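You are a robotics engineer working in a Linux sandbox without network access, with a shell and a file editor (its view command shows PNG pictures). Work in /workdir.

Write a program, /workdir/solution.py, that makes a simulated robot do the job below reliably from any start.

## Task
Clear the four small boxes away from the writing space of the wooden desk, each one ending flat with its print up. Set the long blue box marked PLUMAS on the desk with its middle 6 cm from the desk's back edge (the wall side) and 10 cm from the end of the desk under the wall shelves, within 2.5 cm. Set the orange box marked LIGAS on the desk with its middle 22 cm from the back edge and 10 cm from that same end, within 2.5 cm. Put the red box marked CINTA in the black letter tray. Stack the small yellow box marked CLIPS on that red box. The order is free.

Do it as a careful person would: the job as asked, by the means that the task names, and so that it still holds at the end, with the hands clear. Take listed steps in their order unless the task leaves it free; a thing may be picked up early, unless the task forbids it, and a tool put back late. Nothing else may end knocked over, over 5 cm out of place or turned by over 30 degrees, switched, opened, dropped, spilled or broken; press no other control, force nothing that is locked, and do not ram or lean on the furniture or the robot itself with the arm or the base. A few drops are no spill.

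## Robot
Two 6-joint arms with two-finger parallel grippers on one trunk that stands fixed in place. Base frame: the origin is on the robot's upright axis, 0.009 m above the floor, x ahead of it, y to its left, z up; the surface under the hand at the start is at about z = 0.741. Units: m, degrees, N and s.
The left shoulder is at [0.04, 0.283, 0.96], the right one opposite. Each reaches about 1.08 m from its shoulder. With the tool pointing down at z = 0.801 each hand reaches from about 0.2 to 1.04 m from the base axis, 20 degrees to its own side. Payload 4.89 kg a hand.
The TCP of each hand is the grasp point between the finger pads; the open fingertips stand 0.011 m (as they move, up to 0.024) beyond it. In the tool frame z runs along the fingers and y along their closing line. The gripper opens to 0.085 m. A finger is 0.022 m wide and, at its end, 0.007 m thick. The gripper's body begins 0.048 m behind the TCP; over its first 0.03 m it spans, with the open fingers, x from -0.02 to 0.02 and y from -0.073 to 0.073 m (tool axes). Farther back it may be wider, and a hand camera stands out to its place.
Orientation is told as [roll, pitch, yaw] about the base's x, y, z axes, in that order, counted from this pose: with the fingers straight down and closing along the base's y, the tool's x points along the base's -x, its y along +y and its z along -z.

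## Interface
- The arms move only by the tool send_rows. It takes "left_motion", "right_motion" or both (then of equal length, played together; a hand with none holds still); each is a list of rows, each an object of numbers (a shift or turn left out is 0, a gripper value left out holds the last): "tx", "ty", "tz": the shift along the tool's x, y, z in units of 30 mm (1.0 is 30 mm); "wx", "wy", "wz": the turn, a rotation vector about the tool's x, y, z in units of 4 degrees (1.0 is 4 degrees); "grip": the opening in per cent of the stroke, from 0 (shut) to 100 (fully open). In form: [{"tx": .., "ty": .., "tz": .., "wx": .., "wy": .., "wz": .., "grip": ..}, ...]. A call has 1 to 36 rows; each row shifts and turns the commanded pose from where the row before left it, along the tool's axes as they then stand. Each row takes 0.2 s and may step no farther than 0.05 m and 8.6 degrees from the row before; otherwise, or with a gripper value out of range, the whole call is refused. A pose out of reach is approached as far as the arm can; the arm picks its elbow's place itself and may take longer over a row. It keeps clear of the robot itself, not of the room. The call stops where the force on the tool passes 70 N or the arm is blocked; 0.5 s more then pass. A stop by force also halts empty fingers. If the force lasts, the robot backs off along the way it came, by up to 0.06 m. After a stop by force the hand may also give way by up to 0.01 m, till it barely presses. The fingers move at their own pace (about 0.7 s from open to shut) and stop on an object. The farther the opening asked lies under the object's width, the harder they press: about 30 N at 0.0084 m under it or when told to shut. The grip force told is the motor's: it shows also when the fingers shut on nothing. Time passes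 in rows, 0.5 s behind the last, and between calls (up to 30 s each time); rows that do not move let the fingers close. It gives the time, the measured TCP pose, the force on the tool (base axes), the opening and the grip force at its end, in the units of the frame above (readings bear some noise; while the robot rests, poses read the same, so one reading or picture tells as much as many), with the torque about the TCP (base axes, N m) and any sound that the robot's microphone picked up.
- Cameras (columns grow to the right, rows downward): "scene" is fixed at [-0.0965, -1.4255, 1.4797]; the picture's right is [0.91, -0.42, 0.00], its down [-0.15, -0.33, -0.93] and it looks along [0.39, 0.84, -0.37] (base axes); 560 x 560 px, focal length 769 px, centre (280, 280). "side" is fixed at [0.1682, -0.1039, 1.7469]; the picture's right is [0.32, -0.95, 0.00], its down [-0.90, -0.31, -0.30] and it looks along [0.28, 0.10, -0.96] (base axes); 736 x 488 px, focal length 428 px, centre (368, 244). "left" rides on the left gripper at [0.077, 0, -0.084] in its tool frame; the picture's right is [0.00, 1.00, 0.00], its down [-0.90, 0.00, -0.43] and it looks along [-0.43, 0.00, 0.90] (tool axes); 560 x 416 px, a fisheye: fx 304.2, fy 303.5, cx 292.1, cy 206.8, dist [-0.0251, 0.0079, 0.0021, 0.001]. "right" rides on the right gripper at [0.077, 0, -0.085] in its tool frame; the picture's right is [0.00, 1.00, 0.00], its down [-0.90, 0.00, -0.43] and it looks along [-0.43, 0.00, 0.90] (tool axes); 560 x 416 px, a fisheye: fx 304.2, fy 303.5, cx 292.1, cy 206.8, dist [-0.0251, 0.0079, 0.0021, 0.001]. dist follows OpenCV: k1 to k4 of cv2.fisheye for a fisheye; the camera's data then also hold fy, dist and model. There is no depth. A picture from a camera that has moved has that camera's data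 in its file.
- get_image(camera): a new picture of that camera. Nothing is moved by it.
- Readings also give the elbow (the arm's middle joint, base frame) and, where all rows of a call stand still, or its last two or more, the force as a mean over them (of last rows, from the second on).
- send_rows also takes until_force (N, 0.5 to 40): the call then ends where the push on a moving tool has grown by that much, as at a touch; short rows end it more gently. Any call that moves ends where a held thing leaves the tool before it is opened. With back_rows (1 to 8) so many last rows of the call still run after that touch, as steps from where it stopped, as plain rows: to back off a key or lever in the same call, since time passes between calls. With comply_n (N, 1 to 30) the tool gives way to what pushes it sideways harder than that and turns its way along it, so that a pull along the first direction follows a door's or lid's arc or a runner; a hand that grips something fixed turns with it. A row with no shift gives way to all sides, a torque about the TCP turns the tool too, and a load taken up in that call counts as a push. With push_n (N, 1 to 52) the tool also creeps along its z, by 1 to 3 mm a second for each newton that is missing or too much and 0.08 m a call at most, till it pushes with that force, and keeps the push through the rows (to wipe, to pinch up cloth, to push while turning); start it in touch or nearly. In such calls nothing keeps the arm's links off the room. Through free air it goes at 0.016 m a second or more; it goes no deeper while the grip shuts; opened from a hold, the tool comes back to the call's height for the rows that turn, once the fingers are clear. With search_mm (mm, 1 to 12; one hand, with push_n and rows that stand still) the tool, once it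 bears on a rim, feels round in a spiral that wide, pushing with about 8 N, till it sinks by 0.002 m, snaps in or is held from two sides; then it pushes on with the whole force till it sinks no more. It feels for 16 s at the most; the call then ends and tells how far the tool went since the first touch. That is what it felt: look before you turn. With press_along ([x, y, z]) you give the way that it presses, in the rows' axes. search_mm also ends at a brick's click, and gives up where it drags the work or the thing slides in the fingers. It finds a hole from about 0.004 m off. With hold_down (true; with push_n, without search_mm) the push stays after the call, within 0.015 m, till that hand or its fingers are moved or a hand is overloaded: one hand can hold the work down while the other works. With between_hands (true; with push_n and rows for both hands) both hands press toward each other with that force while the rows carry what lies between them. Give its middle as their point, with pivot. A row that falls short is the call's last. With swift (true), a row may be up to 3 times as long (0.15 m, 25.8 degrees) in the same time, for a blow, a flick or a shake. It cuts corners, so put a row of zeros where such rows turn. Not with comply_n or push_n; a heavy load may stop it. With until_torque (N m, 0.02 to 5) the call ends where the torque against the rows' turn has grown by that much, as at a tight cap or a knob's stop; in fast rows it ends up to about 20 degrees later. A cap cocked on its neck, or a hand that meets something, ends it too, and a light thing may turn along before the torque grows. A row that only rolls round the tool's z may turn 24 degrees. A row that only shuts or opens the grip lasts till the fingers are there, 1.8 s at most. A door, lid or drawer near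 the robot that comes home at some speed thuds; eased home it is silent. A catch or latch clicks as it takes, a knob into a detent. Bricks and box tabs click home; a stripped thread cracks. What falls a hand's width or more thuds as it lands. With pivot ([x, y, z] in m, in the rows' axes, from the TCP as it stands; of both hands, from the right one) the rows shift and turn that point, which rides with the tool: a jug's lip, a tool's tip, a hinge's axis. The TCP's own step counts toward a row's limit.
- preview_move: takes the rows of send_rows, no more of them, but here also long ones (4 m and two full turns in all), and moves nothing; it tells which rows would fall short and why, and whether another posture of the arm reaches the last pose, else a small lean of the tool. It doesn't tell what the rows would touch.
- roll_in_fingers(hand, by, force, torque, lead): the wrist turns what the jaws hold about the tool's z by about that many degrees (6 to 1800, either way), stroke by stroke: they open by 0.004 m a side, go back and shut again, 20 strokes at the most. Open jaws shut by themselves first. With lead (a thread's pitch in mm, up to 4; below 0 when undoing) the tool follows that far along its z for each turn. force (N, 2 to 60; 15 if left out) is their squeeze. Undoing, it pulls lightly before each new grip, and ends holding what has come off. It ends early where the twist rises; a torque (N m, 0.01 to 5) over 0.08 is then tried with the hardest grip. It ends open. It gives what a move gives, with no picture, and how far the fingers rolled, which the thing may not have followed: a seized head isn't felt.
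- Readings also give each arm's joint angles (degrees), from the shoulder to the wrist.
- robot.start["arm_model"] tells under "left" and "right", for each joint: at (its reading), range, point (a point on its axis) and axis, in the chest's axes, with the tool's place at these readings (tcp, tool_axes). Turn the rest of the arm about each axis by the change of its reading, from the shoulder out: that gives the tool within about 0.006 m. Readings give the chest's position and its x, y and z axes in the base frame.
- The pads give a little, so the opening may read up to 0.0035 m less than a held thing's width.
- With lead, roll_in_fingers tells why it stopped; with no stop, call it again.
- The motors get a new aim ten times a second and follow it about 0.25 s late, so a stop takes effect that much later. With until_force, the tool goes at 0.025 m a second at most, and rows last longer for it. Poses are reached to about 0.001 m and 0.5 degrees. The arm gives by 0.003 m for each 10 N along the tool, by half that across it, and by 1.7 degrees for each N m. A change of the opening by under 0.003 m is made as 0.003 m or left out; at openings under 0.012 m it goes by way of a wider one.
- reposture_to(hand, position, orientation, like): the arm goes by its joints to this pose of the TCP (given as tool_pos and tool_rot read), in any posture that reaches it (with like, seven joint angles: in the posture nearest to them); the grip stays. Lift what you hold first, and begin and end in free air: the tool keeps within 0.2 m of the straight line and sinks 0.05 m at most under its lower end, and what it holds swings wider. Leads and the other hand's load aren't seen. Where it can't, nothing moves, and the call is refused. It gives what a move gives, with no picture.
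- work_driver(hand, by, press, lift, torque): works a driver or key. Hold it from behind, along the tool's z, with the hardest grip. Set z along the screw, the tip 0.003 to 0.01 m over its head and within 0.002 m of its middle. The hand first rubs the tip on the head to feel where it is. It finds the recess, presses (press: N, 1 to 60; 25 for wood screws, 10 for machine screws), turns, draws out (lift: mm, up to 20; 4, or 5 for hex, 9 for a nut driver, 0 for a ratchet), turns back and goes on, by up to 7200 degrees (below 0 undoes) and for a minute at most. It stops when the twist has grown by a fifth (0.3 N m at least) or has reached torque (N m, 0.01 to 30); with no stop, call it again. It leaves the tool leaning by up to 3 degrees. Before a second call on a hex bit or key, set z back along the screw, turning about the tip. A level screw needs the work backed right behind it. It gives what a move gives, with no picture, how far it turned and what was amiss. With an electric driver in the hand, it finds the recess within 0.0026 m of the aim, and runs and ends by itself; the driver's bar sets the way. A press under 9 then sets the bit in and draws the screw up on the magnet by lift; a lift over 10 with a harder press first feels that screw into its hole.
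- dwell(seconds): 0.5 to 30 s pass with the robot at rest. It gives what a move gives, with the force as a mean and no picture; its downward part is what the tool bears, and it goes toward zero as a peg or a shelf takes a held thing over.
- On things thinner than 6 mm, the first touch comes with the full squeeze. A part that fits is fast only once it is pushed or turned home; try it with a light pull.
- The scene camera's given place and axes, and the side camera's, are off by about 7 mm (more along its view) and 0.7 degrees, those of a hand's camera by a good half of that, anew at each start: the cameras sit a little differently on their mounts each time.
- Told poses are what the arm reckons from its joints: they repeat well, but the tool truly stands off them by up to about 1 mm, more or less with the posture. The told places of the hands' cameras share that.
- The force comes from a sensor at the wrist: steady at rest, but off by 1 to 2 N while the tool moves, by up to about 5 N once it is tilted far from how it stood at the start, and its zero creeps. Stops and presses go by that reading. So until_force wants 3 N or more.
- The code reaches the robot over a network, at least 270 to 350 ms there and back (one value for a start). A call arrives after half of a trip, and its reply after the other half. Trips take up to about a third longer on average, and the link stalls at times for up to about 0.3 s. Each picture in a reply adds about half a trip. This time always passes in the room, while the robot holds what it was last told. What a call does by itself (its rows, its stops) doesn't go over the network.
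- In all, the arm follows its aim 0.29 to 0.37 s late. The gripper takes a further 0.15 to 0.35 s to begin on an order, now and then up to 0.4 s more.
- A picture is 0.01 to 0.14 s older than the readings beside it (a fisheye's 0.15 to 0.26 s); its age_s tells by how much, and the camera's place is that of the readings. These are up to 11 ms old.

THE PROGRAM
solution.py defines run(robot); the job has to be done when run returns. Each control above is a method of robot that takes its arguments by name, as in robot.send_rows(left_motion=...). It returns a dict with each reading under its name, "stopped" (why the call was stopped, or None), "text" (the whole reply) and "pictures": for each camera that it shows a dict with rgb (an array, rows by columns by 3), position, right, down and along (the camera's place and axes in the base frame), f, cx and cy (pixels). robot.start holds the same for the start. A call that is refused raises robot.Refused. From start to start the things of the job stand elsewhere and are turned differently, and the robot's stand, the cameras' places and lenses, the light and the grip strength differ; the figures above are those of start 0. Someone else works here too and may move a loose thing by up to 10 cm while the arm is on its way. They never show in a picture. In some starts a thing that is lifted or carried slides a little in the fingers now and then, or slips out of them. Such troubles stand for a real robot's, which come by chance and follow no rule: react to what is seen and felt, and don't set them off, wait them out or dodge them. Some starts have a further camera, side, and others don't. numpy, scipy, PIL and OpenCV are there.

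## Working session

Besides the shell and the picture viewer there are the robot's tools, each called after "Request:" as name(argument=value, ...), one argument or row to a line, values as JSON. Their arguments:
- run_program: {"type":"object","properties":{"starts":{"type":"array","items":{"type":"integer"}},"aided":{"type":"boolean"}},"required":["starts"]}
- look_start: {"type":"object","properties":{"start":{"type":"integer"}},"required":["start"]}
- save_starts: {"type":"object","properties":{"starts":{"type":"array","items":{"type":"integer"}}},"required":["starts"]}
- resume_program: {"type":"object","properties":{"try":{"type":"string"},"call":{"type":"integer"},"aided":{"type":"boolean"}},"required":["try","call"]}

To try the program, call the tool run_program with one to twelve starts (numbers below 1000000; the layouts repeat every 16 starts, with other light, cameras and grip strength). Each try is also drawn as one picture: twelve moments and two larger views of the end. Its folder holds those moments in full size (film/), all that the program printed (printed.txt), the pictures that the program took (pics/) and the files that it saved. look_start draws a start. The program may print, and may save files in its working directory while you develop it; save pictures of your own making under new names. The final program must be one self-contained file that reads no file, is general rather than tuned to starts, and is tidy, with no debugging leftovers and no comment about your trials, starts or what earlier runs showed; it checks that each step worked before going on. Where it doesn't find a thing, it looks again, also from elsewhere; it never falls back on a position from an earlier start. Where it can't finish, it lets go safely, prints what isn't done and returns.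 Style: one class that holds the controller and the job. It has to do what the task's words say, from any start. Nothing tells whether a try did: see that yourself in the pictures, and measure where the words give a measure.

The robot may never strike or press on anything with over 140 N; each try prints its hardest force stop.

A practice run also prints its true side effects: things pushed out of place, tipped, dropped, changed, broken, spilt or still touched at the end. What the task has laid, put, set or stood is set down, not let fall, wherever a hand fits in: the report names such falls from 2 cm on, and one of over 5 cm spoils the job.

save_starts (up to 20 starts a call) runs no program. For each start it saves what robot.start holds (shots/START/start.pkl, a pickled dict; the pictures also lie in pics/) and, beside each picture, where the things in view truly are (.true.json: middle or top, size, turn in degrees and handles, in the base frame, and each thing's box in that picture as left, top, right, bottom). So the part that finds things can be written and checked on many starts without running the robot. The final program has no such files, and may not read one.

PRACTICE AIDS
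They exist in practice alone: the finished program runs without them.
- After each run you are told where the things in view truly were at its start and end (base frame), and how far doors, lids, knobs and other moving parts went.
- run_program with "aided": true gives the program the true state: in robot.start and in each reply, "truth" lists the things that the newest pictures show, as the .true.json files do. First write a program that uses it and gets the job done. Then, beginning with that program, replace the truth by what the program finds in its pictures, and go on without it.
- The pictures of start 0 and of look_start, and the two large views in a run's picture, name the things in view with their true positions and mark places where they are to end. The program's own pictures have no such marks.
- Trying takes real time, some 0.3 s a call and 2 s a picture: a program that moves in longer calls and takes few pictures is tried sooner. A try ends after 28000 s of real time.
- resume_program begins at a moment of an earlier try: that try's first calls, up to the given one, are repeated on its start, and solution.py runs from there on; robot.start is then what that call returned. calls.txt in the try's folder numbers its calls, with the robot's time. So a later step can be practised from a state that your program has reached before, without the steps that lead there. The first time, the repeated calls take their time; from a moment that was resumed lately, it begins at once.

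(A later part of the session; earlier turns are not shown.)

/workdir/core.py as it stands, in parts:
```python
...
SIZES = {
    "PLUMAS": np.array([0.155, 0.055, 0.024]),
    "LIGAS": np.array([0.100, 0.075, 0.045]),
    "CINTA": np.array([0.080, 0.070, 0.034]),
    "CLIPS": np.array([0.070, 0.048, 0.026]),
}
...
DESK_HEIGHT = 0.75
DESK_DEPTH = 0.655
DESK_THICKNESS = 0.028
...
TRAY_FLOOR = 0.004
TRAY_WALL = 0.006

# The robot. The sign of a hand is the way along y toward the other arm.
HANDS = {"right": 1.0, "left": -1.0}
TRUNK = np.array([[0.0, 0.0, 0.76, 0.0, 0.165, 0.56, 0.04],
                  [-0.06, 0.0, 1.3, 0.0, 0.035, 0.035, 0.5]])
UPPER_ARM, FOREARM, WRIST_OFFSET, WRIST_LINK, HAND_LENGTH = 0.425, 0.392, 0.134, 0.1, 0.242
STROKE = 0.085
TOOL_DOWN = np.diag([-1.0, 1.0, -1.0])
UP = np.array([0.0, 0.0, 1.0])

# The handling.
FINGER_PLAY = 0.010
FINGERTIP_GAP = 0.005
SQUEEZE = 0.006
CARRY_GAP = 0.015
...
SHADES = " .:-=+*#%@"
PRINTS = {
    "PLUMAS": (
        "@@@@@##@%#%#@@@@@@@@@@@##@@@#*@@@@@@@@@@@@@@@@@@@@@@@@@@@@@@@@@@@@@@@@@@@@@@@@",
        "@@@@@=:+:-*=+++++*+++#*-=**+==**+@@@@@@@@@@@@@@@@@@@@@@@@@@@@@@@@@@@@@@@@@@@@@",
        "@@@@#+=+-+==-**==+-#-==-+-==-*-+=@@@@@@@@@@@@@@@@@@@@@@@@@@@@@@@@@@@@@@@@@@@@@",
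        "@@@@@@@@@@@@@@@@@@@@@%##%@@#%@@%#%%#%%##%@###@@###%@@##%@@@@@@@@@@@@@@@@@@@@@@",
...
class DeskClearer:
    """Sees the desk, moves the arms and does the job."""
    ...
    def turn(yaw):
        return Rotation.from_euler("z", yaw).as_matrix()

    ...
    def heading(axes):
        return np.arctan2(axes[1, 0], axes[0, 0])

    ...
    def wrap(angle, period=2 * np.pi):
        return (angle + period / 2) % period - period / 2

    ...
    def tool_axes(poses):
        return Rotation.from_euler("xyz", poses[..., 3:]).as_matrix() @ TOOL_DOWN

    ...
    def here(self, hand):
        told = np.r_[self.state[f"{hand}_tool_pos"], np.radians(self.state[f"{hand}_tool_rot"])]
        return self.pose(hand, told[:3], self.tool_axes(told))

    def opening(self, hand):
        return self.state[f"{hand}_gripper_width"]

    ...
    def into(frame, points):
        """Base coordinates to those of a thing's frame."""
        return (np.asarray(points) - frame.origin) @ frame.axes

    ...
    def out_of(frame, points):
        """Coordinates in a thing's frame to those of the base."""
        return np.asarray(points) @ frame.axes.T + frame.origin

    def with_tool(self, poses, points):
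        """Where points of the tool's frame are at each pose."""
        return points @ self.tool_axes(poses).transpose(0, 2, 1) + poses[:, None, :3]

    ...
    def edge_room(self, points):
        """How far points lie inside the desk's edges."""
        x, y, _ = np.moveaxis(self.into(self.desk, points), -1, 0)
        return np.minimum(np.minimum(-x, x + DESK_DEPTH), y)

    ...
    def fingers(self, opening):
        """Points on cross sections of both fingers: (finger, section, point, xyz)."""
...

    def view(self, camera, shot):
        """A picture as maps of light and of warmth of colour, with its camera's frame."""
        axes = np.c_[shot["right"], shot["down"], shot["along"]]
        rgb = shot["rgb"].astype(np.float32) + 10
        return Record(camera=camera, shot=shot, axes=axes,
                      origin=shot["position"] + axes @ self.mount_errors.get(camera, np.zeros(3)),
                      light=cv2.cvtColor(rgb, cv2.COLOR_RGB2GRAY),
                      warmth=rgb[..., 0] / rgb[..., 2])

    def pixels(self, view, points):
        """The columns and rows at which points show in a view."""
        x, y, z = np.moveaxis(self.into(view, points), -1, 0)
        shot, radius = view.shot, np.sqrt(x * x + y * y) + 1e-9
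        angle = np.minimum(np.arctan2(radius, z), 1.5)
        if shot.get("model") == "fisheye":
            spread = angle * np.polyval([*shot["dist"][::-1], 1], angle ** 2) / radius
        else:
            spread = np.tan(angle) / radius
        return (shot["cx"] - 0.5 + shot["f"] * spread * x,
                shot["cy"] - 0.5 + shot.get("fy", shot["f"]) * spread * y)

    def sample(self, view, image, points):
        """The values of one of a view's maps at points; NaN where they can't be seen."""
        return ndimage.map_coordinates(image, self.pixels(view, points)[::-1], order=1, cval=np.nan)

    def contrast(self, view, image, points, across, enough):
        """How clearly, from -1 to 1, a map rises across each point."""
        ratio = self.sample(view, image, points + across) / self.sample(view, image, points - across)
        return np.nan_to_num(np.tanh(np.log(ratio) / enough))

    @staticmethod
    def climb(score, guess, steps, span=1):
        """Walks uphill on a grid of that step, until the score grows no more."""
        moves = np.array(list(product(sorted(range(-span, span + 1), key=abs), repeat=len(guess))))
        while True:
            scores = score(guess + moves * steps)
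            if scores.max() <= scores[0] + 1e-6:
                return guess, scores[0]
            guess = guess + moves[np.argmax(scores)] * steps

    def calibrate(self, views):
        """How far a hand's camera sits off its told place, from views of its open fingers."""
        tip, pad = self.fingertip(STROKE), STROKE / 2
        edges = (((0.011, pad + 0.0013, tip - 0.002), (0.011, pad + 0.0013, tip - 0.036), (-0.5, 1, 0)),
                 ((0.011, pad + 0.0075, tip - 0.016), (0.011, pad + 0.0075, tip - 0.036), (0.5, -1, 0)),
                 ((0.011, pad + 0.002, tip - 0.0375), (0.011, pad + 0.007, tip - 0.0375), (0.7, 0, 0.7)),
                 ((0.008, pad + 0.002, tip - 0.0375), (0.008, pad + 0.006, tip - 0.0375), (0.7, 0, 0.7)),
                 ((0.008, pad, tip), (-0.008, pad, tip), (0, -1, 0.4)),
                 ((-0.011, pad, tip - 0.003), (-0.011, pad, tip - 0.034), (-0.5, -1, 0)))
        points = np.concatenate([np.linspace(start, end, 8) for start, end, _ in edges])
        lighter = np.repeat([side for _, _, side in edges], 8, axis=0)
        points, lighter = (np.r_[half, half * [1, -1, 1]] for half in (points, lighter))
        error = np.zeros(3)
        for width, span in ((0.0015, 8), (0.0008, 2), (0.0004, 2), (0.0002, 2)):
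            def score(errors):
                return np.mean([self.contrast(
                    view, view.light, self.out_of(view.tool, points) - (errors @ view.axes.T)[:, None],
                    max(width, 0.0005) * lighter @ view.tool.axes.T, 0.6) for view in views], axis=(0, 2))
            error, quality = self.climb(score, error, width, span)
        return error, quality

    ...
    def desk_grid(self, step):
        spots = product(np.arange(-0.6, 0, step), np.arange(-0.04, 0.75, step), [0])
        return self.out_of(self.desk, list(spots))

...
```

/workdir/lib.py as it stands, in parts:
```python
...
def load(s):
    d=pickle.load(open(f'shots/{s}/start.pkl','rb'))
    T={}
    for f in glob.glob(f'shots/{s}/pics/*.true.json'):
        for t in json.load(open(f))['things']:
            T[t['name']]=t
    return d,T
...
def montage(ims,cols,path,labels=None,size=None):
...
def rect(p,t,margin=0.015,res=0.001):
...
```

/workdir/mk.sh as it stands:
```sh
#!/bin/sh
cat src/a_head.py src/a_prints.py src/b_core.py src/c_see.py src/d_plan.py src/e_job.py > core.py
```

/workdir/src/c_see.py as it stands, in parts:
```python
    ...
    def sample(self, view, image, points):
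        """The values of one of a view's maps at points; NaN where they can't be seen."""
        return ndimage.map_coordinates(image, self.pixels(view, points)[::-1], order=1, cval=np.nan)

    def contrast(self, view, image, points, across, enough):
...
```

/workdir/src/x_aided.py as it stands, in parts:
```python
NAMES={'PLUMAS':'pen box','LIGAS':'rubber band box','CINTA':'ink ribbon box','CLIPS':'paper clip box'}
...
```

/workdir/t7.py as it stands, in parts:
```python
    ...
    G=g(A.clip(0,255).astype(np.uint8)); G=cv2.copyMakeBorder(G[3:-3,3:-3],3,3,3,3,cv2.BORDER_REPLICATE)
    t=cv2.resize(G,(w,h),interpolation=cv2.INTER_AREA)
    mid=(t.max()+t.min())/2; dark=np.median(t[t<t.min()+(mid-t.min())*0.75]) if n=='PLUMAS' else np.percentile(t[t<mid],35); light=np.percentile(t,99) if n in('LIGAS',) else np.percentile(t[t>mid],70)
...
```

View /workdir/pics/m.png

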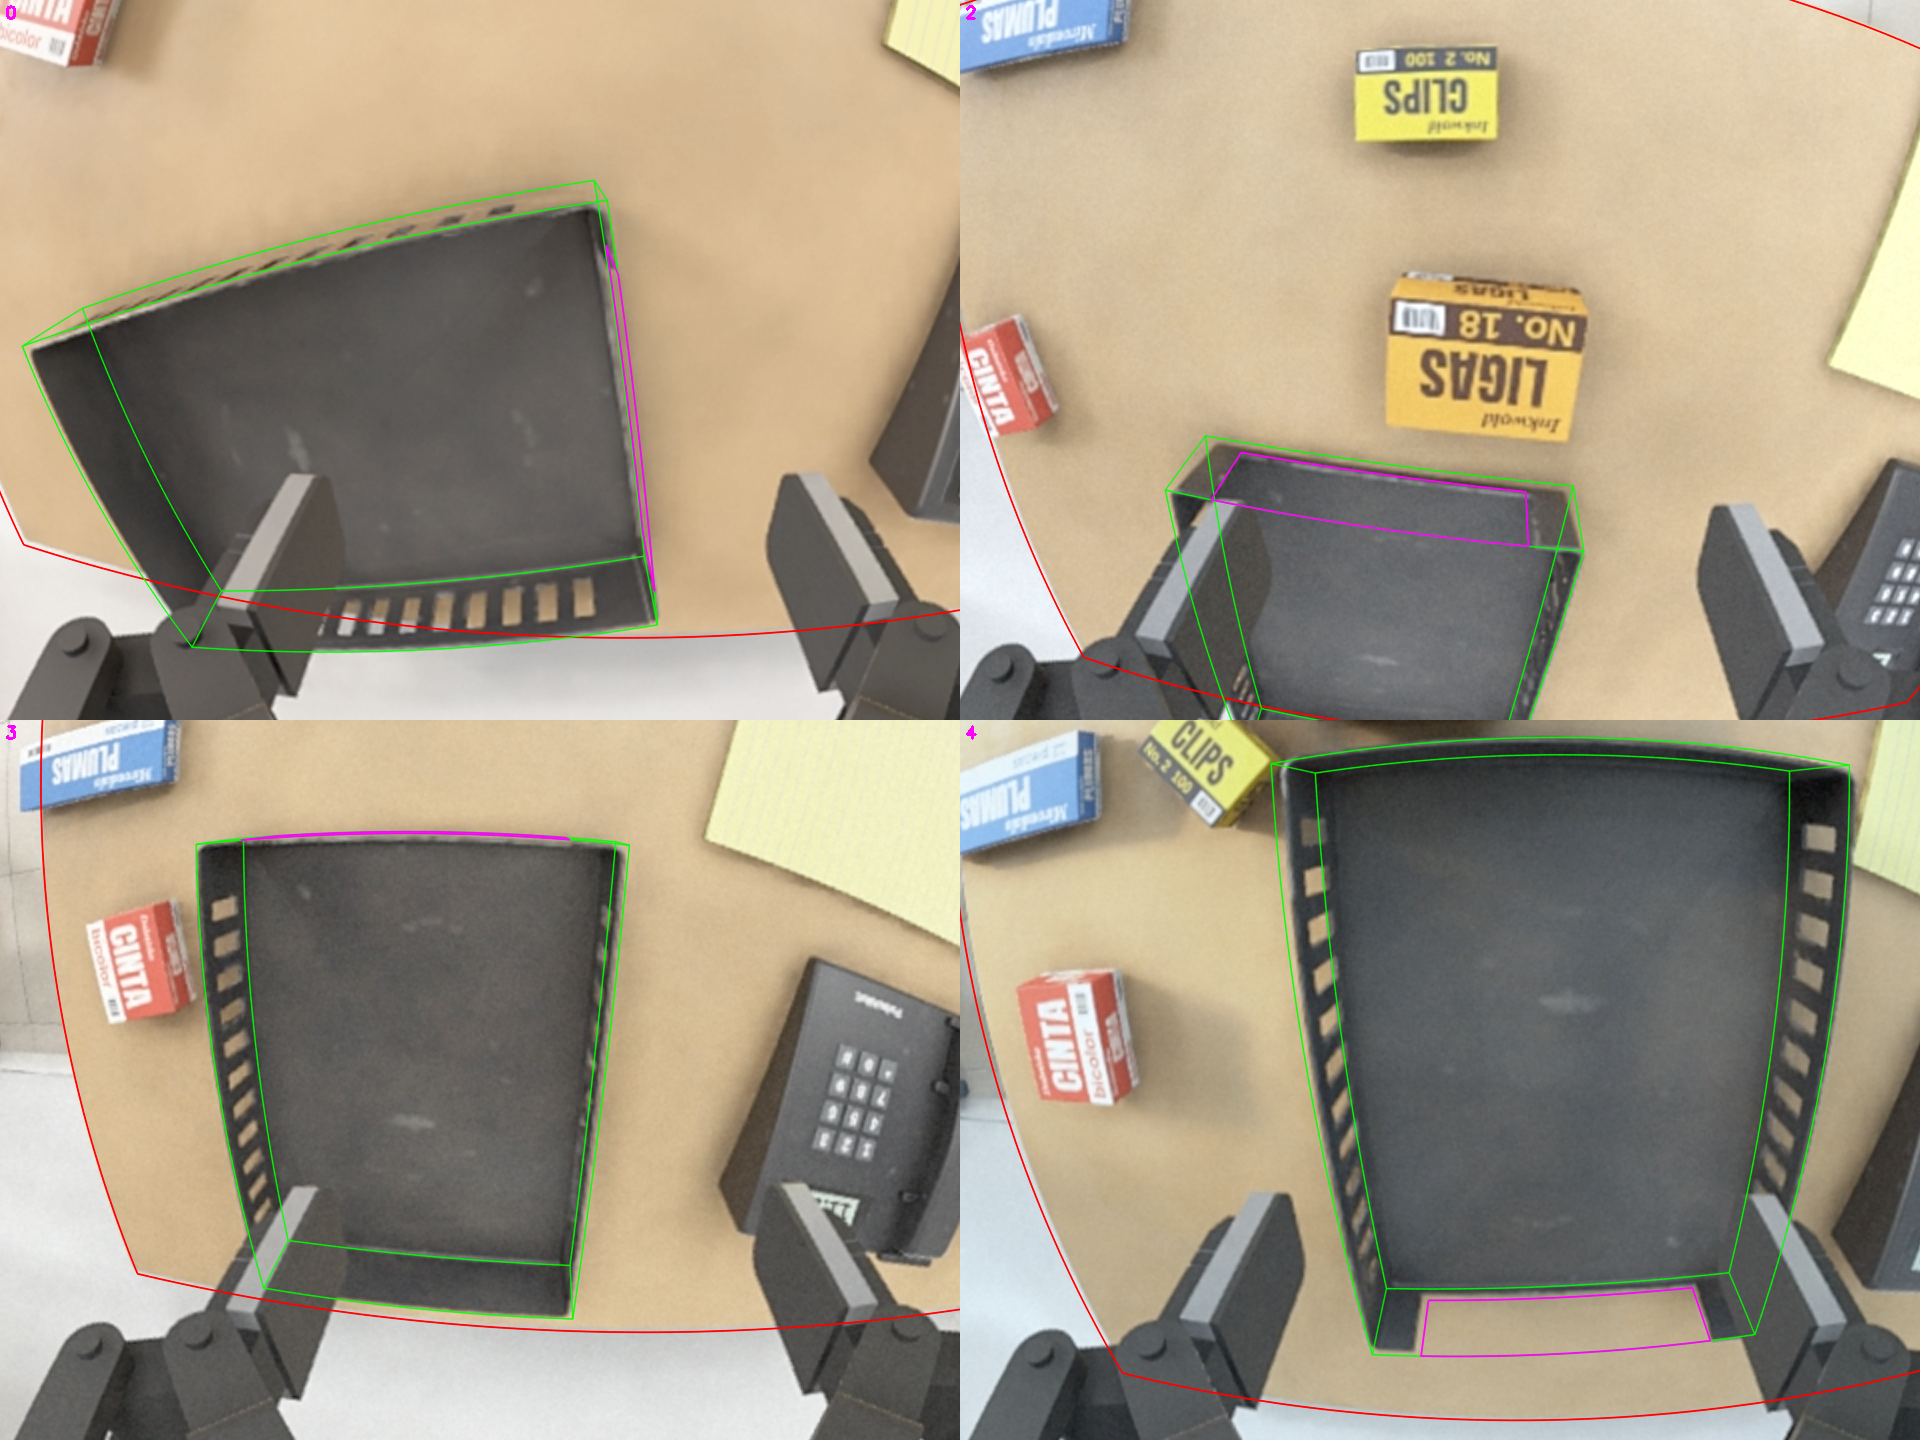

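```bash
cd /workdir && python - <<'E'
s=open('src/c_see.py').read()
a=s.index("    def view("); b=s.index("    def pixels(")
s=s[:a]+'''    def view(self, camera, shot):
        """A picture as maps of light and of warmth of colour, with its camera's frame."""
        axes = np.c_[shot["right"], shot["down"], shot["along"]]
        rgb = shot["rgb"].astype(np.float32) + 10
        return Record(camera=camera, shot=shot, axes=axes,
                      origin=shot["position"] + axes @ self.mount_errors.get(camera, np.zeros(3)),
                      light=cv2.cvtColor(rgb, cv2.COLOR_RGB2GRAY),
                      warmth=rgb[..., 0] / rgb[..., 2])

    def without_robot(self, view):
        """The view with whatever the robot covers in it blanked out."""
        bulges = np.array([way for way in product((-1, 0, 1), repeat=3) if any(way)])
        bulges = bulges / np.linalg.norm(bulges, axis=1, keepdims=True)
        parts = []
        for hand in HANDS:
            pose = self.here(hand)[None]
            parts += [self.with_tool(pose, finger[k:k + 2].reshape(-1, 3))[0]
                      for finger in self.fingers(self.opening(hand)) for k in range(len(finger) - 1)]
            if hand != view.camera:
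                arm = self.arm(hand, pose)
                parts += list(arm.balls[0, :, None] + arm.radii[:, None, None] * bulges)
        covered = np.zeros(view.light.shape, np.uint8)
        for part in parts:
            if self.into(view, part)[:, 2].min() > 0.005:
                cv2.fillConvexPoly(covered, cv2.convexHull(np.int32(np.c_[self.pixels(view, part)])), 1)
        covered = cv2.dilate(covered, np.ones((5, 5))) > 0
        view.light[covered] = view.warmth[covered] = np.nan
        return view

'''+s[b:]
s+='''
    # ---------------------------------------------------- finding desk and tray

    def frame(self, place):
        return Record(origin=place[:3], axes=self.turn(place[3]))

    def place(self, frame):
        return np.r_[frame.origin, self.heading(frame.axes)]

    def edge_contrasts(self, view, shape, places, width):
        """For each place (x, y, z, yaw) of a shape, how well its outline shows, point by point."""
        axes = self.turn(places[:, 3]).transpose(0, 2, 1)
        count = int(np.clip(0.2 / width, 6, 30))
        rim = np.concatenate([np.linspace(start, end, count) for start, end in shape.edges])
        outward = np.repeat([np.cross(np.sign(np.subtract(end, start)), UP)
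                             for start, end in shape.edges], count, axis=0) @ axes
        points = rim @ axes + places[:, None, :3]
        side_shows = np.sum((view.origin - points) * outward, axis=2) > 0
        points[..., 2] -= side_shows * (rim[:, 2] - shape.bottom)
        return self.contrast(view, getattr(view, shape.shows_in), points,
                             width * outward, shape.contrast)

    def fit_outline(self, views, shape, place, widths, rise=0.0):
        """The place near the given one at which a shape's outline shows best, and how well."""
        for width in widths:
            def score(places):
                return sum(self.edge_contrasts(view, shape, places, width).mean(axis=1)
                           for view in views)
            place, quality = self.climb(score, place, width / 3 * np.array([1, 1, rise, 3]))
        return place, quality

    def find_outline(self, views, shape, places, width):
        """The best fit of a shape's outline that grows out of any of these places."""
        scores = sum(self.edge_contrasts(view, shape, places, width).mean(axis=1) for view in views)
        return max((self.fit_outline(views, shape, place, (0.024, 0.012))
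                    for place in places[np.argsort(-scores)[:8]]), key=lambda fit: fit[1])[0]

    def find_desk(self, views):
        places = np.array(list(product(np.arange(0.5, 1.3, 0.04), np.arange(-0.8, 0.2, 0.04),
                                       [DESK_HEIGHT], np.radians(np.arange(-60, 45, 5)))))
        return self.find_outline(views, DESK_OUTLINE, places, 0.035)

    def find_tray(self, views):
        places = np.array([[*spot, yaw] for spot in self.desk_grid(0.035) if self.edge_room(spot) > 0.06
                           for yaw in np.radians(np.arange(0, 360, 12))])
        return self.find_outline(views, TRAY_OUTLINE, places, 0.03)
'''
s=s.replace('''        moves = np.array(list(product(sorted(range(-span, span + 1), key=abs), repeat=len(guess))))
        while True:
            scores = score(guess + moves * steps)
            if scores.max() <= scores[0] + 1e-6:
                return guess, scores[0]
            guess = guess + moves[np.argmax(scores)] * steps
''','''        counts = np.array(sorted(range(-span, span + 1), key=abs))
        moves = np.array(list(product(*(step * counts if step else [0] for step in steps))))
        while True:
            scores = score(guess + moves)
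            if scores.max() <= scores[0] + 1e-6:
                return guess, scores[0]
            guess = guess + moves[np.argmax(scores)]
''').replace("self.climb(score, error, width, span)","self.climb(score, error, [width] * 3, span)")
open('src/c_see.py','w').write(s)
s=open('src/a_head.py').read()
s=s.replace('''TRAY_WALL = 0.006
''','''TRAY_WALL = 0.006

# Outlines: upper edges in anticlockwise order, and the contrast on the way out across them.
DESK_OUTLINE = Record(
    shows_in="warmth", contrast=-0.25, bottom=-DESK_THICKNESS,
    edges=(((-DESK_DEPTH, 0.7, 0), (-DESK_DEPTH, 0.04, 0)),
           ((0.04 - DESK_DEPTH, 0, 0), (-0.04, 0, 0)),
           ((0, 0.04, 0), (0, 0.7, 0))))
TRAY_OUTLINE = Record(
    shows_in="light", contrast=0.5, bottom=0.0,
    edges=(((-0.09, -0.1715, 0.008), (0.09, -0.1715, 0.008)),
           ((0.1265, -0.15, 0.065), (0.1265, 0.15, 0.065)),
           ((0.105, 0.1715, 0.065), (-0.105, 0.1715, 0.065)),
           ((-0.1265, 0.15, 0.065), (-0.1265, -0.15, 0.065))))
''')
open('src/a_head.py','w').write(s)
E
./mk.sh
cat >> lib.py <<'E'
def truedesk(T):
    t=T['clerk desk top']; a=np.radians(t['yaw']+90); c,s=np.cos(a),np.sin(a)
    return np.r_[np.array(t['top'])+[c*.3275+s*1.05,s*.3275-c*1.05,0],(a+np.pi)%(2*np.pi)-np.pi]
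def perr(a,b):
    e=a-b; return np.r_[e[:3]*1000,(np.degrees(e[3])+180)%360-180]
E
cat > t9.py <<'E'
from lib import *
import core,time,sys
from core import Record
np.set_printoptions(precision=1,suppress=True,linewidth=200)
def setup(s,side=True):
    d,T=load(s); J=core.DeskClearer(Record(start=d))
    for h in core.HANDS:
        v=J.view(h,d['pictures'][h]); q=J.here(h); v.tool=Record(origin=q[:3],axes=J.tool_axes(q)); J.mount_errors[h]=J.calibrate([v])[0]
    V=[J.without_robot(J.view(c,p)) for c,p in d['pictures'].items() if side or c!='side']
    return d,T,J,V
if __name__=='__main__':
  for s in range(int(sys.argv[1]),int(sys.argv[2])):
    d,T,J,V=setup(s,False)
    if 'clerk desk top' not in T: continue
    H=[v for v in V if v.camera in core.HANDS]
    t=time.time(); p=J.find_desk(V); t1=time.time(); p2,q=J.fit_outline(H,core.DESK_OUTLINE,p,(0.012,0.006,0.003),1); t2=time.time()
    J.desk=J.frame(p2); tr=J.find_tray(V); tr2,q2=J.fit_outline(H,core.TRAY_OUTLINE,tr,(0.006,0.003)); t3=time.time()
    D=truedesk(T); tt=T['letter tray']; tt=np.r_[tt['centre'][:2],D[2],np.radians(tt['yaw'])]
    print(s,perr(p,D),perr(p2,D),round(q,2),'tray',perr(tr2,tt),round(q2,2),np.diff([t,t1,t2,t3]))
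E
python t9.py 0 20 > o1.txt & python t9.py 60 80 > o2.txt; wait; cat o1.txt o2.txt
```

```text
0 [33.5 24.3  9.  -1.2] [49.5 26.3 17.  -2.4] 0.08 tray [-26.2  23.5  17.    1.5] 0.41 [0.2 0.  0.2]
1 [-11.8  -8.9   0.   -1. ] [-7.8 -1.9 -2.  -0.1] 0.61 tray [ 3.3 -1.7 -2.  -0.1] 0.88 [0.2 0.  0.2]
2 [ 7.   5.5 -8.   0.3] [-2.   0.5 -4.  -0.2] 0.64 tray [ 7.1  2.2 -4.  -0.2] 0.87 [0.2 0.  0.2]
3 [-9.5  3.3  7.  -0.3] [-3.5 -0.7 -2.   0. ] 0.66 tray [ 2.5 -1.5 -2.   0.2] 1.0 [0.2 0.  0.2]
4 [14.9 13.6 -8.   1. ] [ 2.9  1.6 -5.   0.1] 0.59 tray [ 2.8  2.3 -5.  -1. ] 0.96 [0.2 0.  0.2]
5 [ 5.9 -6.3  7.  -0.1] [5.9 1.7 0.  0. ] 0.62 tray [ 4.2 -1.4  0.   0.7] 0.94 [0.2 0.  0.2]
6 [-0.1 16.7  3.   0.9] [ 3.9  4.7 -4.   0.6] 0.68 tray [ 1.7  0.6 -4.   0.4] 1.06 [0.2 0.  0.2]
7 [11.2 -2.5 -8.   0.2] [-3.8  3.5 -1.   0.5] 0.56 tray [-2.5 -0.9 -1.   0.1] 0.88 [0.2 0.  0.2]
8 [-2.1  8.7 -3.   0.2] [ 3.9  1.7  0.  -0.1] 0.74 tray [ 8.8 -2.8  0.   0.9] 0.52 [0.2 0.  0.2]
9 [-16.8  -8.9   9.   -0.3] [ 1.2  2.1 -8.   0.2] 0.49 tray [ 3.8 -1.2 -8.  -0.1] 0.86 [0.2 0.  0.2]
10 [19.5 12.3 -8.   0.6] [ 5.5  3.3 -1.   0.7] 0.36 tray [ 3.  -0.5 -1.   1.4] 0.69 [0.2 0.  0.2]
11 [ 3.9 -1.4 -9.   0.8] [1.9 3.6 0.  0.5] 0.65 tray [ 3.5 -2.1  0.   0. ] 0.88 [0.2 0.  0.3]
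13 [ 8.2 16.5  1.   1.6] [ 7.2  2.5 -5.   0.4] 0.71 tray [ 0.4 38.3 -5.   1.3] 0.55 [0.2 0.  0.2]
14 [ 5.9  5.1 -4.   1.3] [-2.1  1.1 -6.  -0.2] 0.68 tray [ 1.3 -2.4 -6.  -0.1] 0.8 [0.2 0.  0.2]
15 [ 3.5  2.3 -8.  -0.3] [-8.5  1.3 -4.  -0.3] 0.53 tray [ 5.6  1.1 -4.  -0.4] 0.96 [0.2 0.  0.2]
16 [-2.5 14.3  1.   0.6] [-6.5  4.3  1.  -0.1] 0.77 tray [ 2.3 15.9  1.   1.5] 0.66 [0.2 0.  0.2]
17 [-319.8  -12.9    1.    -4.6] [-306.8  -15.9    2.    -3.8] 0.27 tray [-151.6    1.2    2.    11.4] 0.12 [0.1 0.  0.2]
18 [-29.   -2.5   0.   -1.9] [-11.   -2.5  -1.   -0.7] 0.54 tray [ -9.4   3.4  -1.  179.6] 0.64 [0.2 0.  0.2]
19 [10.5  4.3 -6.   1.2] [-2.5  3.3 -4.   0.2] 0.53 tray [ 3.  -1.2 -4.   0.4] 0.88 [0.1 0.  0.2]
60 [-6.8 -3.5  7.  -0.2] [9.2 7.5 0.  0.7] 0.63 tray [ 3.  -0.3  0.  -0.2] 0.75 [0.2 0.  0.2]
61 [12.2  8.5  5.   1.6] [ 6.2  6.5 -1.   0.7] 0.57 tray [ 1.8 -5.1 -1.   0. ] 0.73 [0.2 0.  0.2]
62 [ 1.9  1.1 -2.   0.6] [-3.1  0.1 -1.  -0.2] 0.49 tray [-1.3 -0.6 -1.  -0.2] 0.86 [0.2 0.  0.2]
63 [-0.5 -9.7 -9.  -0.1] [-8.5 -2.7 -5.  -0.5] 0.55 tray [ 6.1 -0.6 -5.  -0. ] 0.89 [0.2 0.  0.2]
64 [-10.5   6.3   1.    0.2] [-6.5  0.3 -2.  -0.2] 0.69 tray [ 1.  10.  -2.   0.8] 0.6 [0.2 0.  0.2]
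65 [19.2  6.1 -2.   1.9] [-2.8 -1.9 -7.  -0.6] 0.56 tray [ 8.6  1.9 -7.  -0.1] 0.74 [0.2 0.  0.3]
66 [-13.   -2.5   2.   -1.2] [-3.  -1.5 -4.  -0.4] 0.71 tray [   7.4    0.7   -4.  -179.9] 0.62 [0.2 0.  0.2]
67 [-1.5  0.3  3.  -0.5] [-4.5 -1.7 -2.  -0.2] 0.57 tray [ 5.1 -1.7 -2.  -0.3] 0.97 [0.2 0.  0.3]
68 [10.9 -2.4 -8.   0.1] [-3.1 -3.4 -4.  -0.6] 0.65 tray [ 3.4  0.5 -4.   0.2] 1.16 [0.2 0.  0.2]
69 [-2.1  9.7  9.   1.6] [-3.1 -0.3  1.   0.1] 0.41 tray [ 2.  -1.5  1.   0.6] 0.81 [0.2 0.  0.2]
70 [-16.1  -7.3   7.    0.2] [ 1.9 -0.3 -5.   0.2] 0.81 tray [ 2.6 -1.1 -5.   0.9] 1.14 [0.2 0.  0.2]
71 [-16.8 -10.5  -5.   -2.9] [-3.8 -0.5 -3.  -0.5] 0.6 tray [ 3.9  0.5 -3.  -0.2] 1.24 [0.2 0.  0.2]
72 [-2.1  8.7  9.   0.1] [ 5.9  0.7 -3.   0.4] 0.61 tray [ 5.5  0.1 -3.   0.7] 0.87 [0.2 0.  0.3]
73 [-24.8 -12.9   8.   -1.2] [ 0.2  1.1 -5.   0. ] 0.44 tray [ 2.4 -2.6 -5.   0. ] 0.8 [0.2 0.  0.2]
74 [ 8.5 15.3  7.   1.1] [12.5  3.3 -4.   0.7] 0.63 tray [ 2.1 -0.4 -4.  -0.4] 0.91 [0.2 0.  0.3]
75 [-8.1 -9.4 -2.  -0.6] [ 0.9  1.6 -2.   0.3] 0.61 tray [ 5.7 -2.5 -2.  -0.1] 0.8 [0.2 0.  0.2]
76 [ 5.  -5.1 -1.   0.2] [ 9.   0.9 -5.   0.4] 0.82 tray [15.1  1.4 -5.   2.7] 0.56 [0.2 0.  0.2]
77 [ 4.2 12.5 10.   0. ] [10.2  2.5 -7.   0. ] 0.54 tray [11.6 -2.  -7.   0.3] 0.97 [0.2 0.  0.2]
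78 [-4.1  4.1  3.  -0.1] [-2.1 -0.9 -3.  -0.2] 0.71 tray [ 4.7 -0.6 -3.  -0.2] 0.73 [0.2 0.  0.2]
79 [-22.5   4.3   8.   -0.7] [-8.5 -2.7  2.  -0.9] 0.62 tray [-10.3   1.4   2.   -0.9] 0.68 [0.2 0.  0.3]
```

```bash
cd /workdir && cat > t8.py <<'E'
from t9 import *
ims=[];lab=[]
for s in (0,17):
    d,T,J,V=setup(s)
    for v in V:
        im=v.shot['rgb'].copy(); m=np.isnan(v.light); im[m]=im[m]//2+np.uint8([0,0,120]); ims.append(im); lab.append((s,v.camera))
montage(ims,4,'pics/m.png',lab,(480,380))
E
python t8.py
```

```text
(no output)
```

View /workdir/pics/m.png

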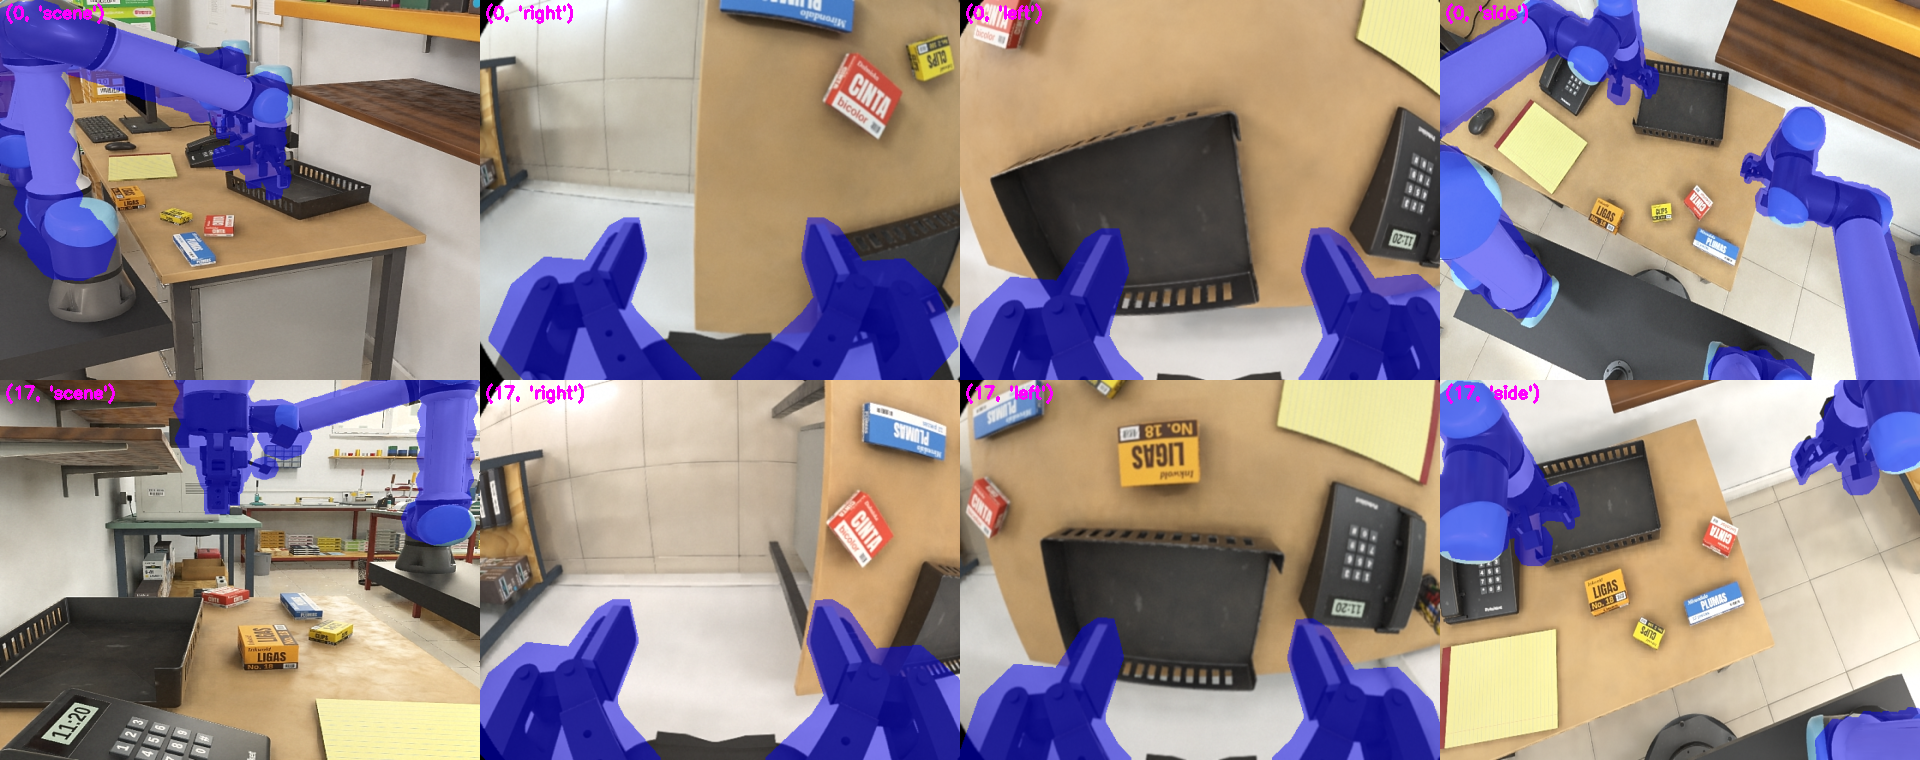

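```bash
cd /workdir && python - <<'E'
s=open('src/c_see.py').read()
s=s.replace('''        return Record(camera=camera, shot=shot, axes=axes,
                      origin=shot["position"] + axes @ self.mount_errors.get(camera, np.zeros(3)),
                      light=cv2.cvtColor(rgb, cv2.COLOR_RGB2GRAY),
                      warmth=rgb[..., 0] / rgb[..., 2])
''','''        light = cv2.cvtColor(rgb, cv2.COLOR_RGB2GRAY)
        black = rgb.max(axis=2) < 0.6 * np.percentile(rgb[..., 0], 80)
        return Record(camera=camera, shot=shot, axes=axes, light=light,
                      origin=shot["position"] + axes @ self.mount_errors.get(camera, np.zeros(3)),
                      warmth=np.where(black, np.nan, rgb[..., 0] / rgb[..., 2]))
''')
s+='''
    # ----------------------------------------------------------- finding boxes

    @staticmethod
    def ink(name):
        """A lid's ink, with the rows along the box's y and the columns along its x."""
        return np.float32([[SHADES.index(shade) for shade in row] for row in PRINTS[name][::-1]])

    def lid(self, view, box):
        """The light on the lid of a supposed box, in the cells of its print."""
        size, (rows, columns) = SIZES[box.name], self.ink(box.name).shape
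        x, y = np.meshgrid(*((np.arange(n) + 0.5) / n - 0.5 for n in (2 * columns, 3 * rows)))
        points = self.out_of(box, np.dstack([x, y, 0 * x + 0.5]) * size)
        return self.sample(view, view.light, points).reshape(rows, 3, columns, 2).mean(axis=(1, 3))

    def fit_lid(self, view, box, blurs, freedom=4):
        """The box shifted until its print matches the view; None if too little of it shows.

        The freedoms are, in order: x, y, yaw, height and the two tilts.
        """
        def shifted(change):
            x, y, yaw, z, roll, pitch = np.r_[change, np.zeros(6 - freedom)] / 1000
            return Record(name=box.name, origin=box.origin + [x, y, z], axes=Rotation.from_rotvec(
                20 * np.array([roll, pitch, yaw])).as_matrix() @ box.axes)

        def smoothed(cells, blur):
            spread = blur / np.array([0.004, 0.002])
            total, weight = (ndimage.gaussian_filter(np.where(shown, part, 0), spread, mode="constant")
                             for part in (cells, 1.0))
            return total / (weight + 1e-9)

        def pattern(cells, blur):
            cells = np.nan_to_num(cells, nan=128)
            cells = (smoothed(cells, blur) - 0.8 * smoothed(cells, 0.015))[shown]
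            return (cells - cells.mean()) / (cells.std() + 1e-6)

        for blur in blurs:
            shown = ndimage.binary_erosion(np.isfinite(self.lid(view, box)))
            if shown.mean() < 0.35:
                return None
            wanted = pattern(-self.ink(box.name), blur)
            fit = least_squares(lambda change: pattern(self.lid(view, shifted(change)), blur) - wanted,
                                np.zeros(freedom), x_scale=3, ftol=1e-3, max_nfev=15)
            box = shifted(fit.x)
            box.match, box.shown = 1 - np.mean(fit.fun ** 2) / 2, shown.mean()
        return box

    def lid_guesses(self, view, name, height, step=0.004):
        """Where in a view a box with its middle at that height might be, likeliest first."""
        size, reach = SIZES[name], 0.64
        ticks = np.arange(-reach, reach, step / 2) - step / 4
        middle = np.r_[self.out_of(self.desk, [-DESK_DEPTH / 2, 0.4, 0])[:2], height]
        x, y = np.meshgrid(ticks, ticks)
        plan = self.sample(view, view.light, middle + np.dstack([x, y, 0 * x + size[2] / 2]))
        plan = cv2.resize(np.float32(np.nan_to_num(plan, nan=150)), None, None, 0.5, 0.5, cv2.INTER_AREA)
        cells = np.round(size[:2] / step).astype(int)
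        pattern = cv2.GaussianBlur(cv2.resize(-self.ink(name), cells, interpolation=cv2.INTER_AREA), (3, 3), 0.6)
        guesses = []
        for yaw in np.arange(0, 2 * np.pi, 0.012 / size[0]):
            spin = cv2.getRotationMatrix2D([reach / step] * 2, np.degrees(yaw), 1)
            turned = cv2.warpAffine(plan, spin, plan.shape, borderValue=150)
            _, score, _, corner = cv2.minMaxLoc(np.minimum(
                cv2.matchTemplate(turned, pattern, cv2.TM_CCOEFF_NORMED),
                cv2.matchTemplate(turned, pattern, cv2.TM_CCOEFF) / (8 * pattern.var() * pattern.size)))
            offset = np.r_[(corner + (cells - 1) / 2) * step - reach, 0]
            guesses.append(Record(name=name, origin=middle + self.turn(yaw) @ offset,
                                  axes=self.turn(yaw), match=score))
        return sorted(guesses, key=lambda guess: -guess.match)
'''
s=s.replace("order=1, cval=np.nan)","float,\n                                       order=1, cval=np.nan)")
open('src/c_see.py','w').write(s)
E
./mk.sh
cat > t10.py <<'E'
from t9 import *
cv2.setNumThreads(1)
R=[]
for s in range(int(sys.argv[1]),int(sys.argv[2])):
    d,T,J,V=setup(s)
    if 'clerk desk top' not in T: continue
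    J.desk=J.frame(truedesk(T))
    for v in V:
        for n in core.SIZES:
            t=T[NAMES[n]]; b=Record(name=n,origin=np.array(t['centre']),axes=J.turn(np.radians(t['yaw'])))
            vis=np.isfinite(J.lid(v,b)).mean(); dv=b.origin-v.origin; dist=np.linalg.norm(dv)
            t0=time.time(); G=J.lid_guesses(v,n,b.origin[2]); t1=time.time()
            good=[i for i,g in enumerate(G) if np.linalg.norm(g.origin-b.origin)<(0.04 if v.camera in('scene','side') else 0.015) and abs(J.wrap(J.heading(g.axes)-J.heading(b.axes)))<0.3]
            F=[J.fit_lid(v,g,(0.003,0.0012)) for g in G[:4]]; t2=time.time()
            F=[f for f in F if f]; f=max(F,key=lambda f:f.match) if F else None
            R.append(dict(s=s,cam=v.camera,n=n,vis=vis,dist=dist,cos=-dv[2]/dist,rank=good[0] if good else -1,g=G[0].match,m=f.match if f else 0,shown=f.shown if f else 0,e=perr(J.place(f),J.place(b)) if f else np.full(4,999),t=(t1-t0,t2-t1)))
pickle.dump(R,open(f'r{sys.argv[1]}.pkl','wb'))
E
export OMP_NUM_THREADS=1 OPENBLAS_NUM_THREADS=1; time (python t10.py 0 20 & python t10.py 20 40; wait)
cat > t11.py <<'E'
import pickle,numpy as np,sys
np.set_printoptions(precision=2,suppress=True,linewidth=200)
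R=sum((pickle.load(open(f'r{k}.pkl','rb')) for k in sys.argv[1:]),[])
print(np.mean([r['t'] for r in R],0))
for r in R: r['ok']=np.linalg.norm(r['e'][:2])<(80 if r['cam'] in('scene','side') else 20) and abs(r['e'][3])<12
for cam in (('left','right'),('side',),('scene',)):
  for n in ('PLUMAS','LIGAS','CINTA','CLIPS'):
    Q=[r for r in R if r['cam'] in cam and r['n']==n]; V=[r for r in Q if r['vis']>0.95]
    ok=[r for r in V if r['ok']]
    print(cam[0],n,len(V),len(ok),'rank',np.bincount([min(r['rank'],5)+1 for r in V]),'true m',np.percentile([r['m'] for r in ok],[0,10,50]),'false m',np.sort([r['m'] for r in Q if not r['ok']])[-3:],'e',np.mean([r['e'] for r in ok],0),np.std([r['e'] for r in ok],0))
E
python t11.py 0 20
```

```text
[0.14 0.17]
left PLUMAS 46 46 rank [ 0 46] true m [0.94 0.96 0.98] false m [0.6  0.62 0.62] e [-0.34 -0.87 -1.04  0.06] [1.64 1.29 1.85 0.33]
left LIGAS 17 17 rank [ 0 17] true m [0.92 0.96 0.98] false m [0.48 0.48 0.51] e [-0.13  1.02 -5.98  0.08] [1.65 3.01 1.72 0.35]
left CINTA 67 67 rank [ 0 67] true m [0.9  0.94 0.97] false m [0.54 0.54 0.59] e [ 0.86 -1.03 -4.7  -0.09] [1.72 3.99 1.85 0.49]
left CLIPS 46 44 rank [ 0 40  4  0  0  1  1] true m [0.88 0.94 0.97] false m [0.63 0.65 0.67] e [-0.13  0.5  -9.47 -0.16] [2.47 7.89 3.08 0.36]
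side PLUMAS 39 39 rank [ 0 39] true m [0.96 0.98 0.99] false m [] e [ 0.46  0.16 -2.51  0.02] [5.33 4.12 5.43 0.32]
side LIGAS 31 31 rank [ 0 31] true m [0.96 0.97 0.98] false m [0.46 0.5  0.56] e [  2.25   3.63 -17.55   0.04] [5.57 4.44 5.96 0.28]
side CINTA 37 37 rank [ 0 37] true m [0.95 0.97 0.98] false m [0.44 0.47] e [  3.48  -0.64 -13.59  -0.1 ] [5.47 4.64 5.83 0.4 ]
side CLIPS 39 37 rank [ 0 36  1  0  0  2] true m [0.94 0.94 0.97] false m [0.54 0.57] e [  2.73   0.63 -22.03  -0.09] [5.25 5.29 7.12 0.41]
scene PLUMAS 39 38 rank [ 3 36] true m [0.84 0.94 0.97] false m [0.6] e [ 1.17 -3.78 -0.88 -0.17] [ 8.7   9.68 12.1   0.53]
scene LIGAS 39 36 rank [ 5 33  0  0  0  0  1] true m [0.75 0.83 0.95] false m [0.43 0.49 0.53] e [ 5.    6.65 -7.97 -0.09] [10.72 19.19 10.36  0.52]
scene CINTA 39 38 rank [ 4 35] true m [0.84 0.88 0.94] false m [0.55] e [ 4.28 -2.37 -5.45 -0.09] [ 8.8  12.77 11.72  0.74]
scene CLIPS 39 35 rank [ 4 30  1  1  1  1  1] true m [0.8  0.89 0.94] false m [0.56 0.58 0.71] e [  6.3    4.05 -10.56  -0.12] [10.97 22.85 10.78  0.77]
real	1m47.477s
user	3m20.850s
sys	0m4.709s
```

```bash
cd /workdir && export OMP_NUM_THREADS=1 OPENBLAS_NUM_THREADS=1; cat > t12.py <<'E'
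from t9 import *
M0=pickle.load(open('lids_mean.pkl','rb')); A={n:[] for n in M0}
g=lambda im:cv2.cvtColor(im.astype(np.float32),cv2.COLOR_RGB2GRAY)
for s in range(80):
    d,T,J,V=setup(s)
    for v in V:
        if v.camera not in core.HANDS: continue
        for n in core.SIZES:
            t=T[NAMES[n]]; b=Record(name=n,origin=np.array(t['centre']),axes=J.turn(np.radians(t['yaw'])))
            dv=b.origin-v.origin
            if np.isfinite(J.lid(v,b)).mean()<1 or -dv[2]/np.linalg.norm(dv)<0.75: continue
            p=dict(v.shot,position=v.origin,cx=v.shot['cx']-.5,cy=v.shot['cy']-.5); im,_=rect(p,t,0.008,0.0005)
            ref=cv2.GaussianBlur(g(M0[n]),(0,0),1.5)[6:-6,6:-6]
            cc,M=cv2.findTransformECC(ref,g(im),np.float32([[1,0,22],[0,1,22]]),cv2.MOTION_AFFINE,(3,100,1e-6),None,5)
            c=(np.array(ref.shape[::-1])-1)/2
            if cc>0.93: A[n].append(np.r_[M[:,:2].ravel(),M[:,:2]@c+M[:,2]-c-22])
np.set_printoptions(precision=4)
for n in A: print(n,len(A[n]),np.median(A[n],0),np.std(A[n],0))
pickle.dump({n:np.median(A[n],0) for n in A},open('lids_aff.pkl','wb'))
E
python t12.py
python - <<'E'
s=open('t7.py').read()
s=s.replace("    t=cv2.resize(G,","""    a=pickle.load(open('lids_aff.pkl','rb'))[n]; M=a[:4].reshape(2,2); c=(np.array(G.shape[::-1])-1)/2
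    G=cv2.warpAffine(G,np.c_[M,c+a[4:]-M@c],G.shape[::-1],flags=cv2.INTER_CUBIC,borderMode=cv2.BORDER_REPLICATE)
    t=cv2.resize(G,""")
open('t7.py','w').write(s)
s=open('src/c_see.py').read()
a=s.index("            _, score, _, corner"); b=s.index("        return sorted(guesses")
s=s[:a]+'''            scores = np.minimum(
                cv2.matchTemplate(turned, pattern, cv2.TM_CCOEFF_NORMED),
                cv2.matchTemplate(turned, pattern, cv2.TM_CCOEFF) / (8 * pattern.var() * pattern.size))
            for peak in np.argwhere(scores >= np.maximum(cv2.dilate(scores, np.ones((7, 7))), 0.45)):
                offset = np.r_[(peak[::-1] + (cells - 1) / 2) * step - reach, 0]
                guesses.append(Record(name=name, origin=middle + self.turn(yaw) @ offset,
                                      axes=self.turn(yaw), match=scores[tuple(peak)]))
'''+s[b:]
open('src/c_see.py','w').write(s)
E
python t7.py >/dev/null; ./mk.sh; sed -i 's/G\[:4\]/G[:6]/' t10.py;  time (python t10.py 40 60 & python t10.py 60 80; wait); python t11.py 40 60
```

```text
PLUMAS 58 [0.996  0.0024 0.0001 0.9953 0.6009 0.1524] [0.0064 0.0067 0.0067 0.0039 4.0979 2.8132]
LIGAS 29 [ 0.9844 -0.003   0.0001  0.9801 -0.9751  0.5276] [0.0036 0.0066 0.0073 0.0025 2.9656 2.4385]
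CINTA 88 [ 0.9874 -0.0096  0.0011  0.9877  1.0034  0.5031] [0.0055 0.0086 0.0082 0.0046 3.5812 3.2573]
CLIPS 64 [ 0.9816 -0.0018  0.0025  0.974   0.3427 -0.7071] [0.0048 0.0063 0.006  0.0055 4.0393 3.2562]
[0.21 0.27]
left PLUMAS 41 40 rank [ 0 40  0  0  0  0  1] true m [0.88 0.96 0.98] false m [0.64 0.64 0.64] e [-0.1  -0.37 -0.08 -0.03] [1.85 1.15 3.01 0.43]
left LIGAS 17 17 rank [ 0 17] true m [0.85 0.95 0.98] false m [0.51 0.52 0.54] e [ 0.52 -0.28  0.22 -0.02] [1.81 1.28 2.17 0.5 ]
left CINTA 68 68 rank [ 0 68] true m [0.89 0.94 0.98] false m [0.49 0.5  0.54] e [ 0.03 -0.56 -0.87 -0.05] [2.01 1.36 2.06 0.51]
left CLIPS 44 43 rank [ 0 42  0  0  0  1  1] true m [0.89 0.95 0.98] false m [0.65 0.67 0.76] e [ 0.58  0.23 -0.51 -0.1 ] [2.2  2.25 2.81 0.38]
side PLUMAS 38 38 rank [ 0 38] true m [0.98 0.98 0.99] false m [0.44 0.62] e [ 0.36  1.06  1.2  -0.04] [4.44 4.92 4.63 0.38]
side LIGAS 37 37 rank [ 0 37] true m [0.96 0.97 0.98] false m [0.31 0.42] e [0.4  0.28 1.16 0.06] [4.46 5.02 4.28 0.36]
side CINTA 38 38 rank [ 0 38] true m [0.96 0.98 0.99] false m [] e [ 0.78  0.93 -0.39 -0.02] [4.39 5.26 3.66 0.46]
side CLIPS 40 38 rank [ 0 37  1  0  0  0  2] true m [0.94 0.95 0.97] false m [0.59 0.59] e [ 0.35  1.51  5.68 -0.04] [4.6  5.05 5.99 0.41]
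scene PLUMAS 40 39 rank [ 0 39  0  0  0  0  1] true m [0.92 0.93 0.97] false m [0.53] e [-1.44  0.1  -1.49 -0.04] [ 7.75 11.38  8.86  0.62]
scene LIGAS 40 35 rank [ 0 34  1  0  0  0  5] true m [0.78 0.83 0.92] false m [0.44 0.47 0.49] e [-1.85  1.5  -1.47  0.11] [ 7.48 10.5   7.75  0.64]
scene CINTA 40 37 rank [ 2 34  1  0  0  0  3] true m [0.74 0.83 0.94] false m [0.41 0.45 0.52] e [-0.93 -0.92 -1.69  0.06] [7.97 9.68 9.17 0.98]
scene CLIPS 40 37 rank [ 0 36  0  0  0  2  2] true m [0.8  0.88 0.93] false m [0.56 0.57 0.62] e [-0.71  0.1  -2.58  0.02] [ 7.88 12.65  9.41  0.75]
real	2m42.558s
user	5m16.629s
sys	0m4.617s
```

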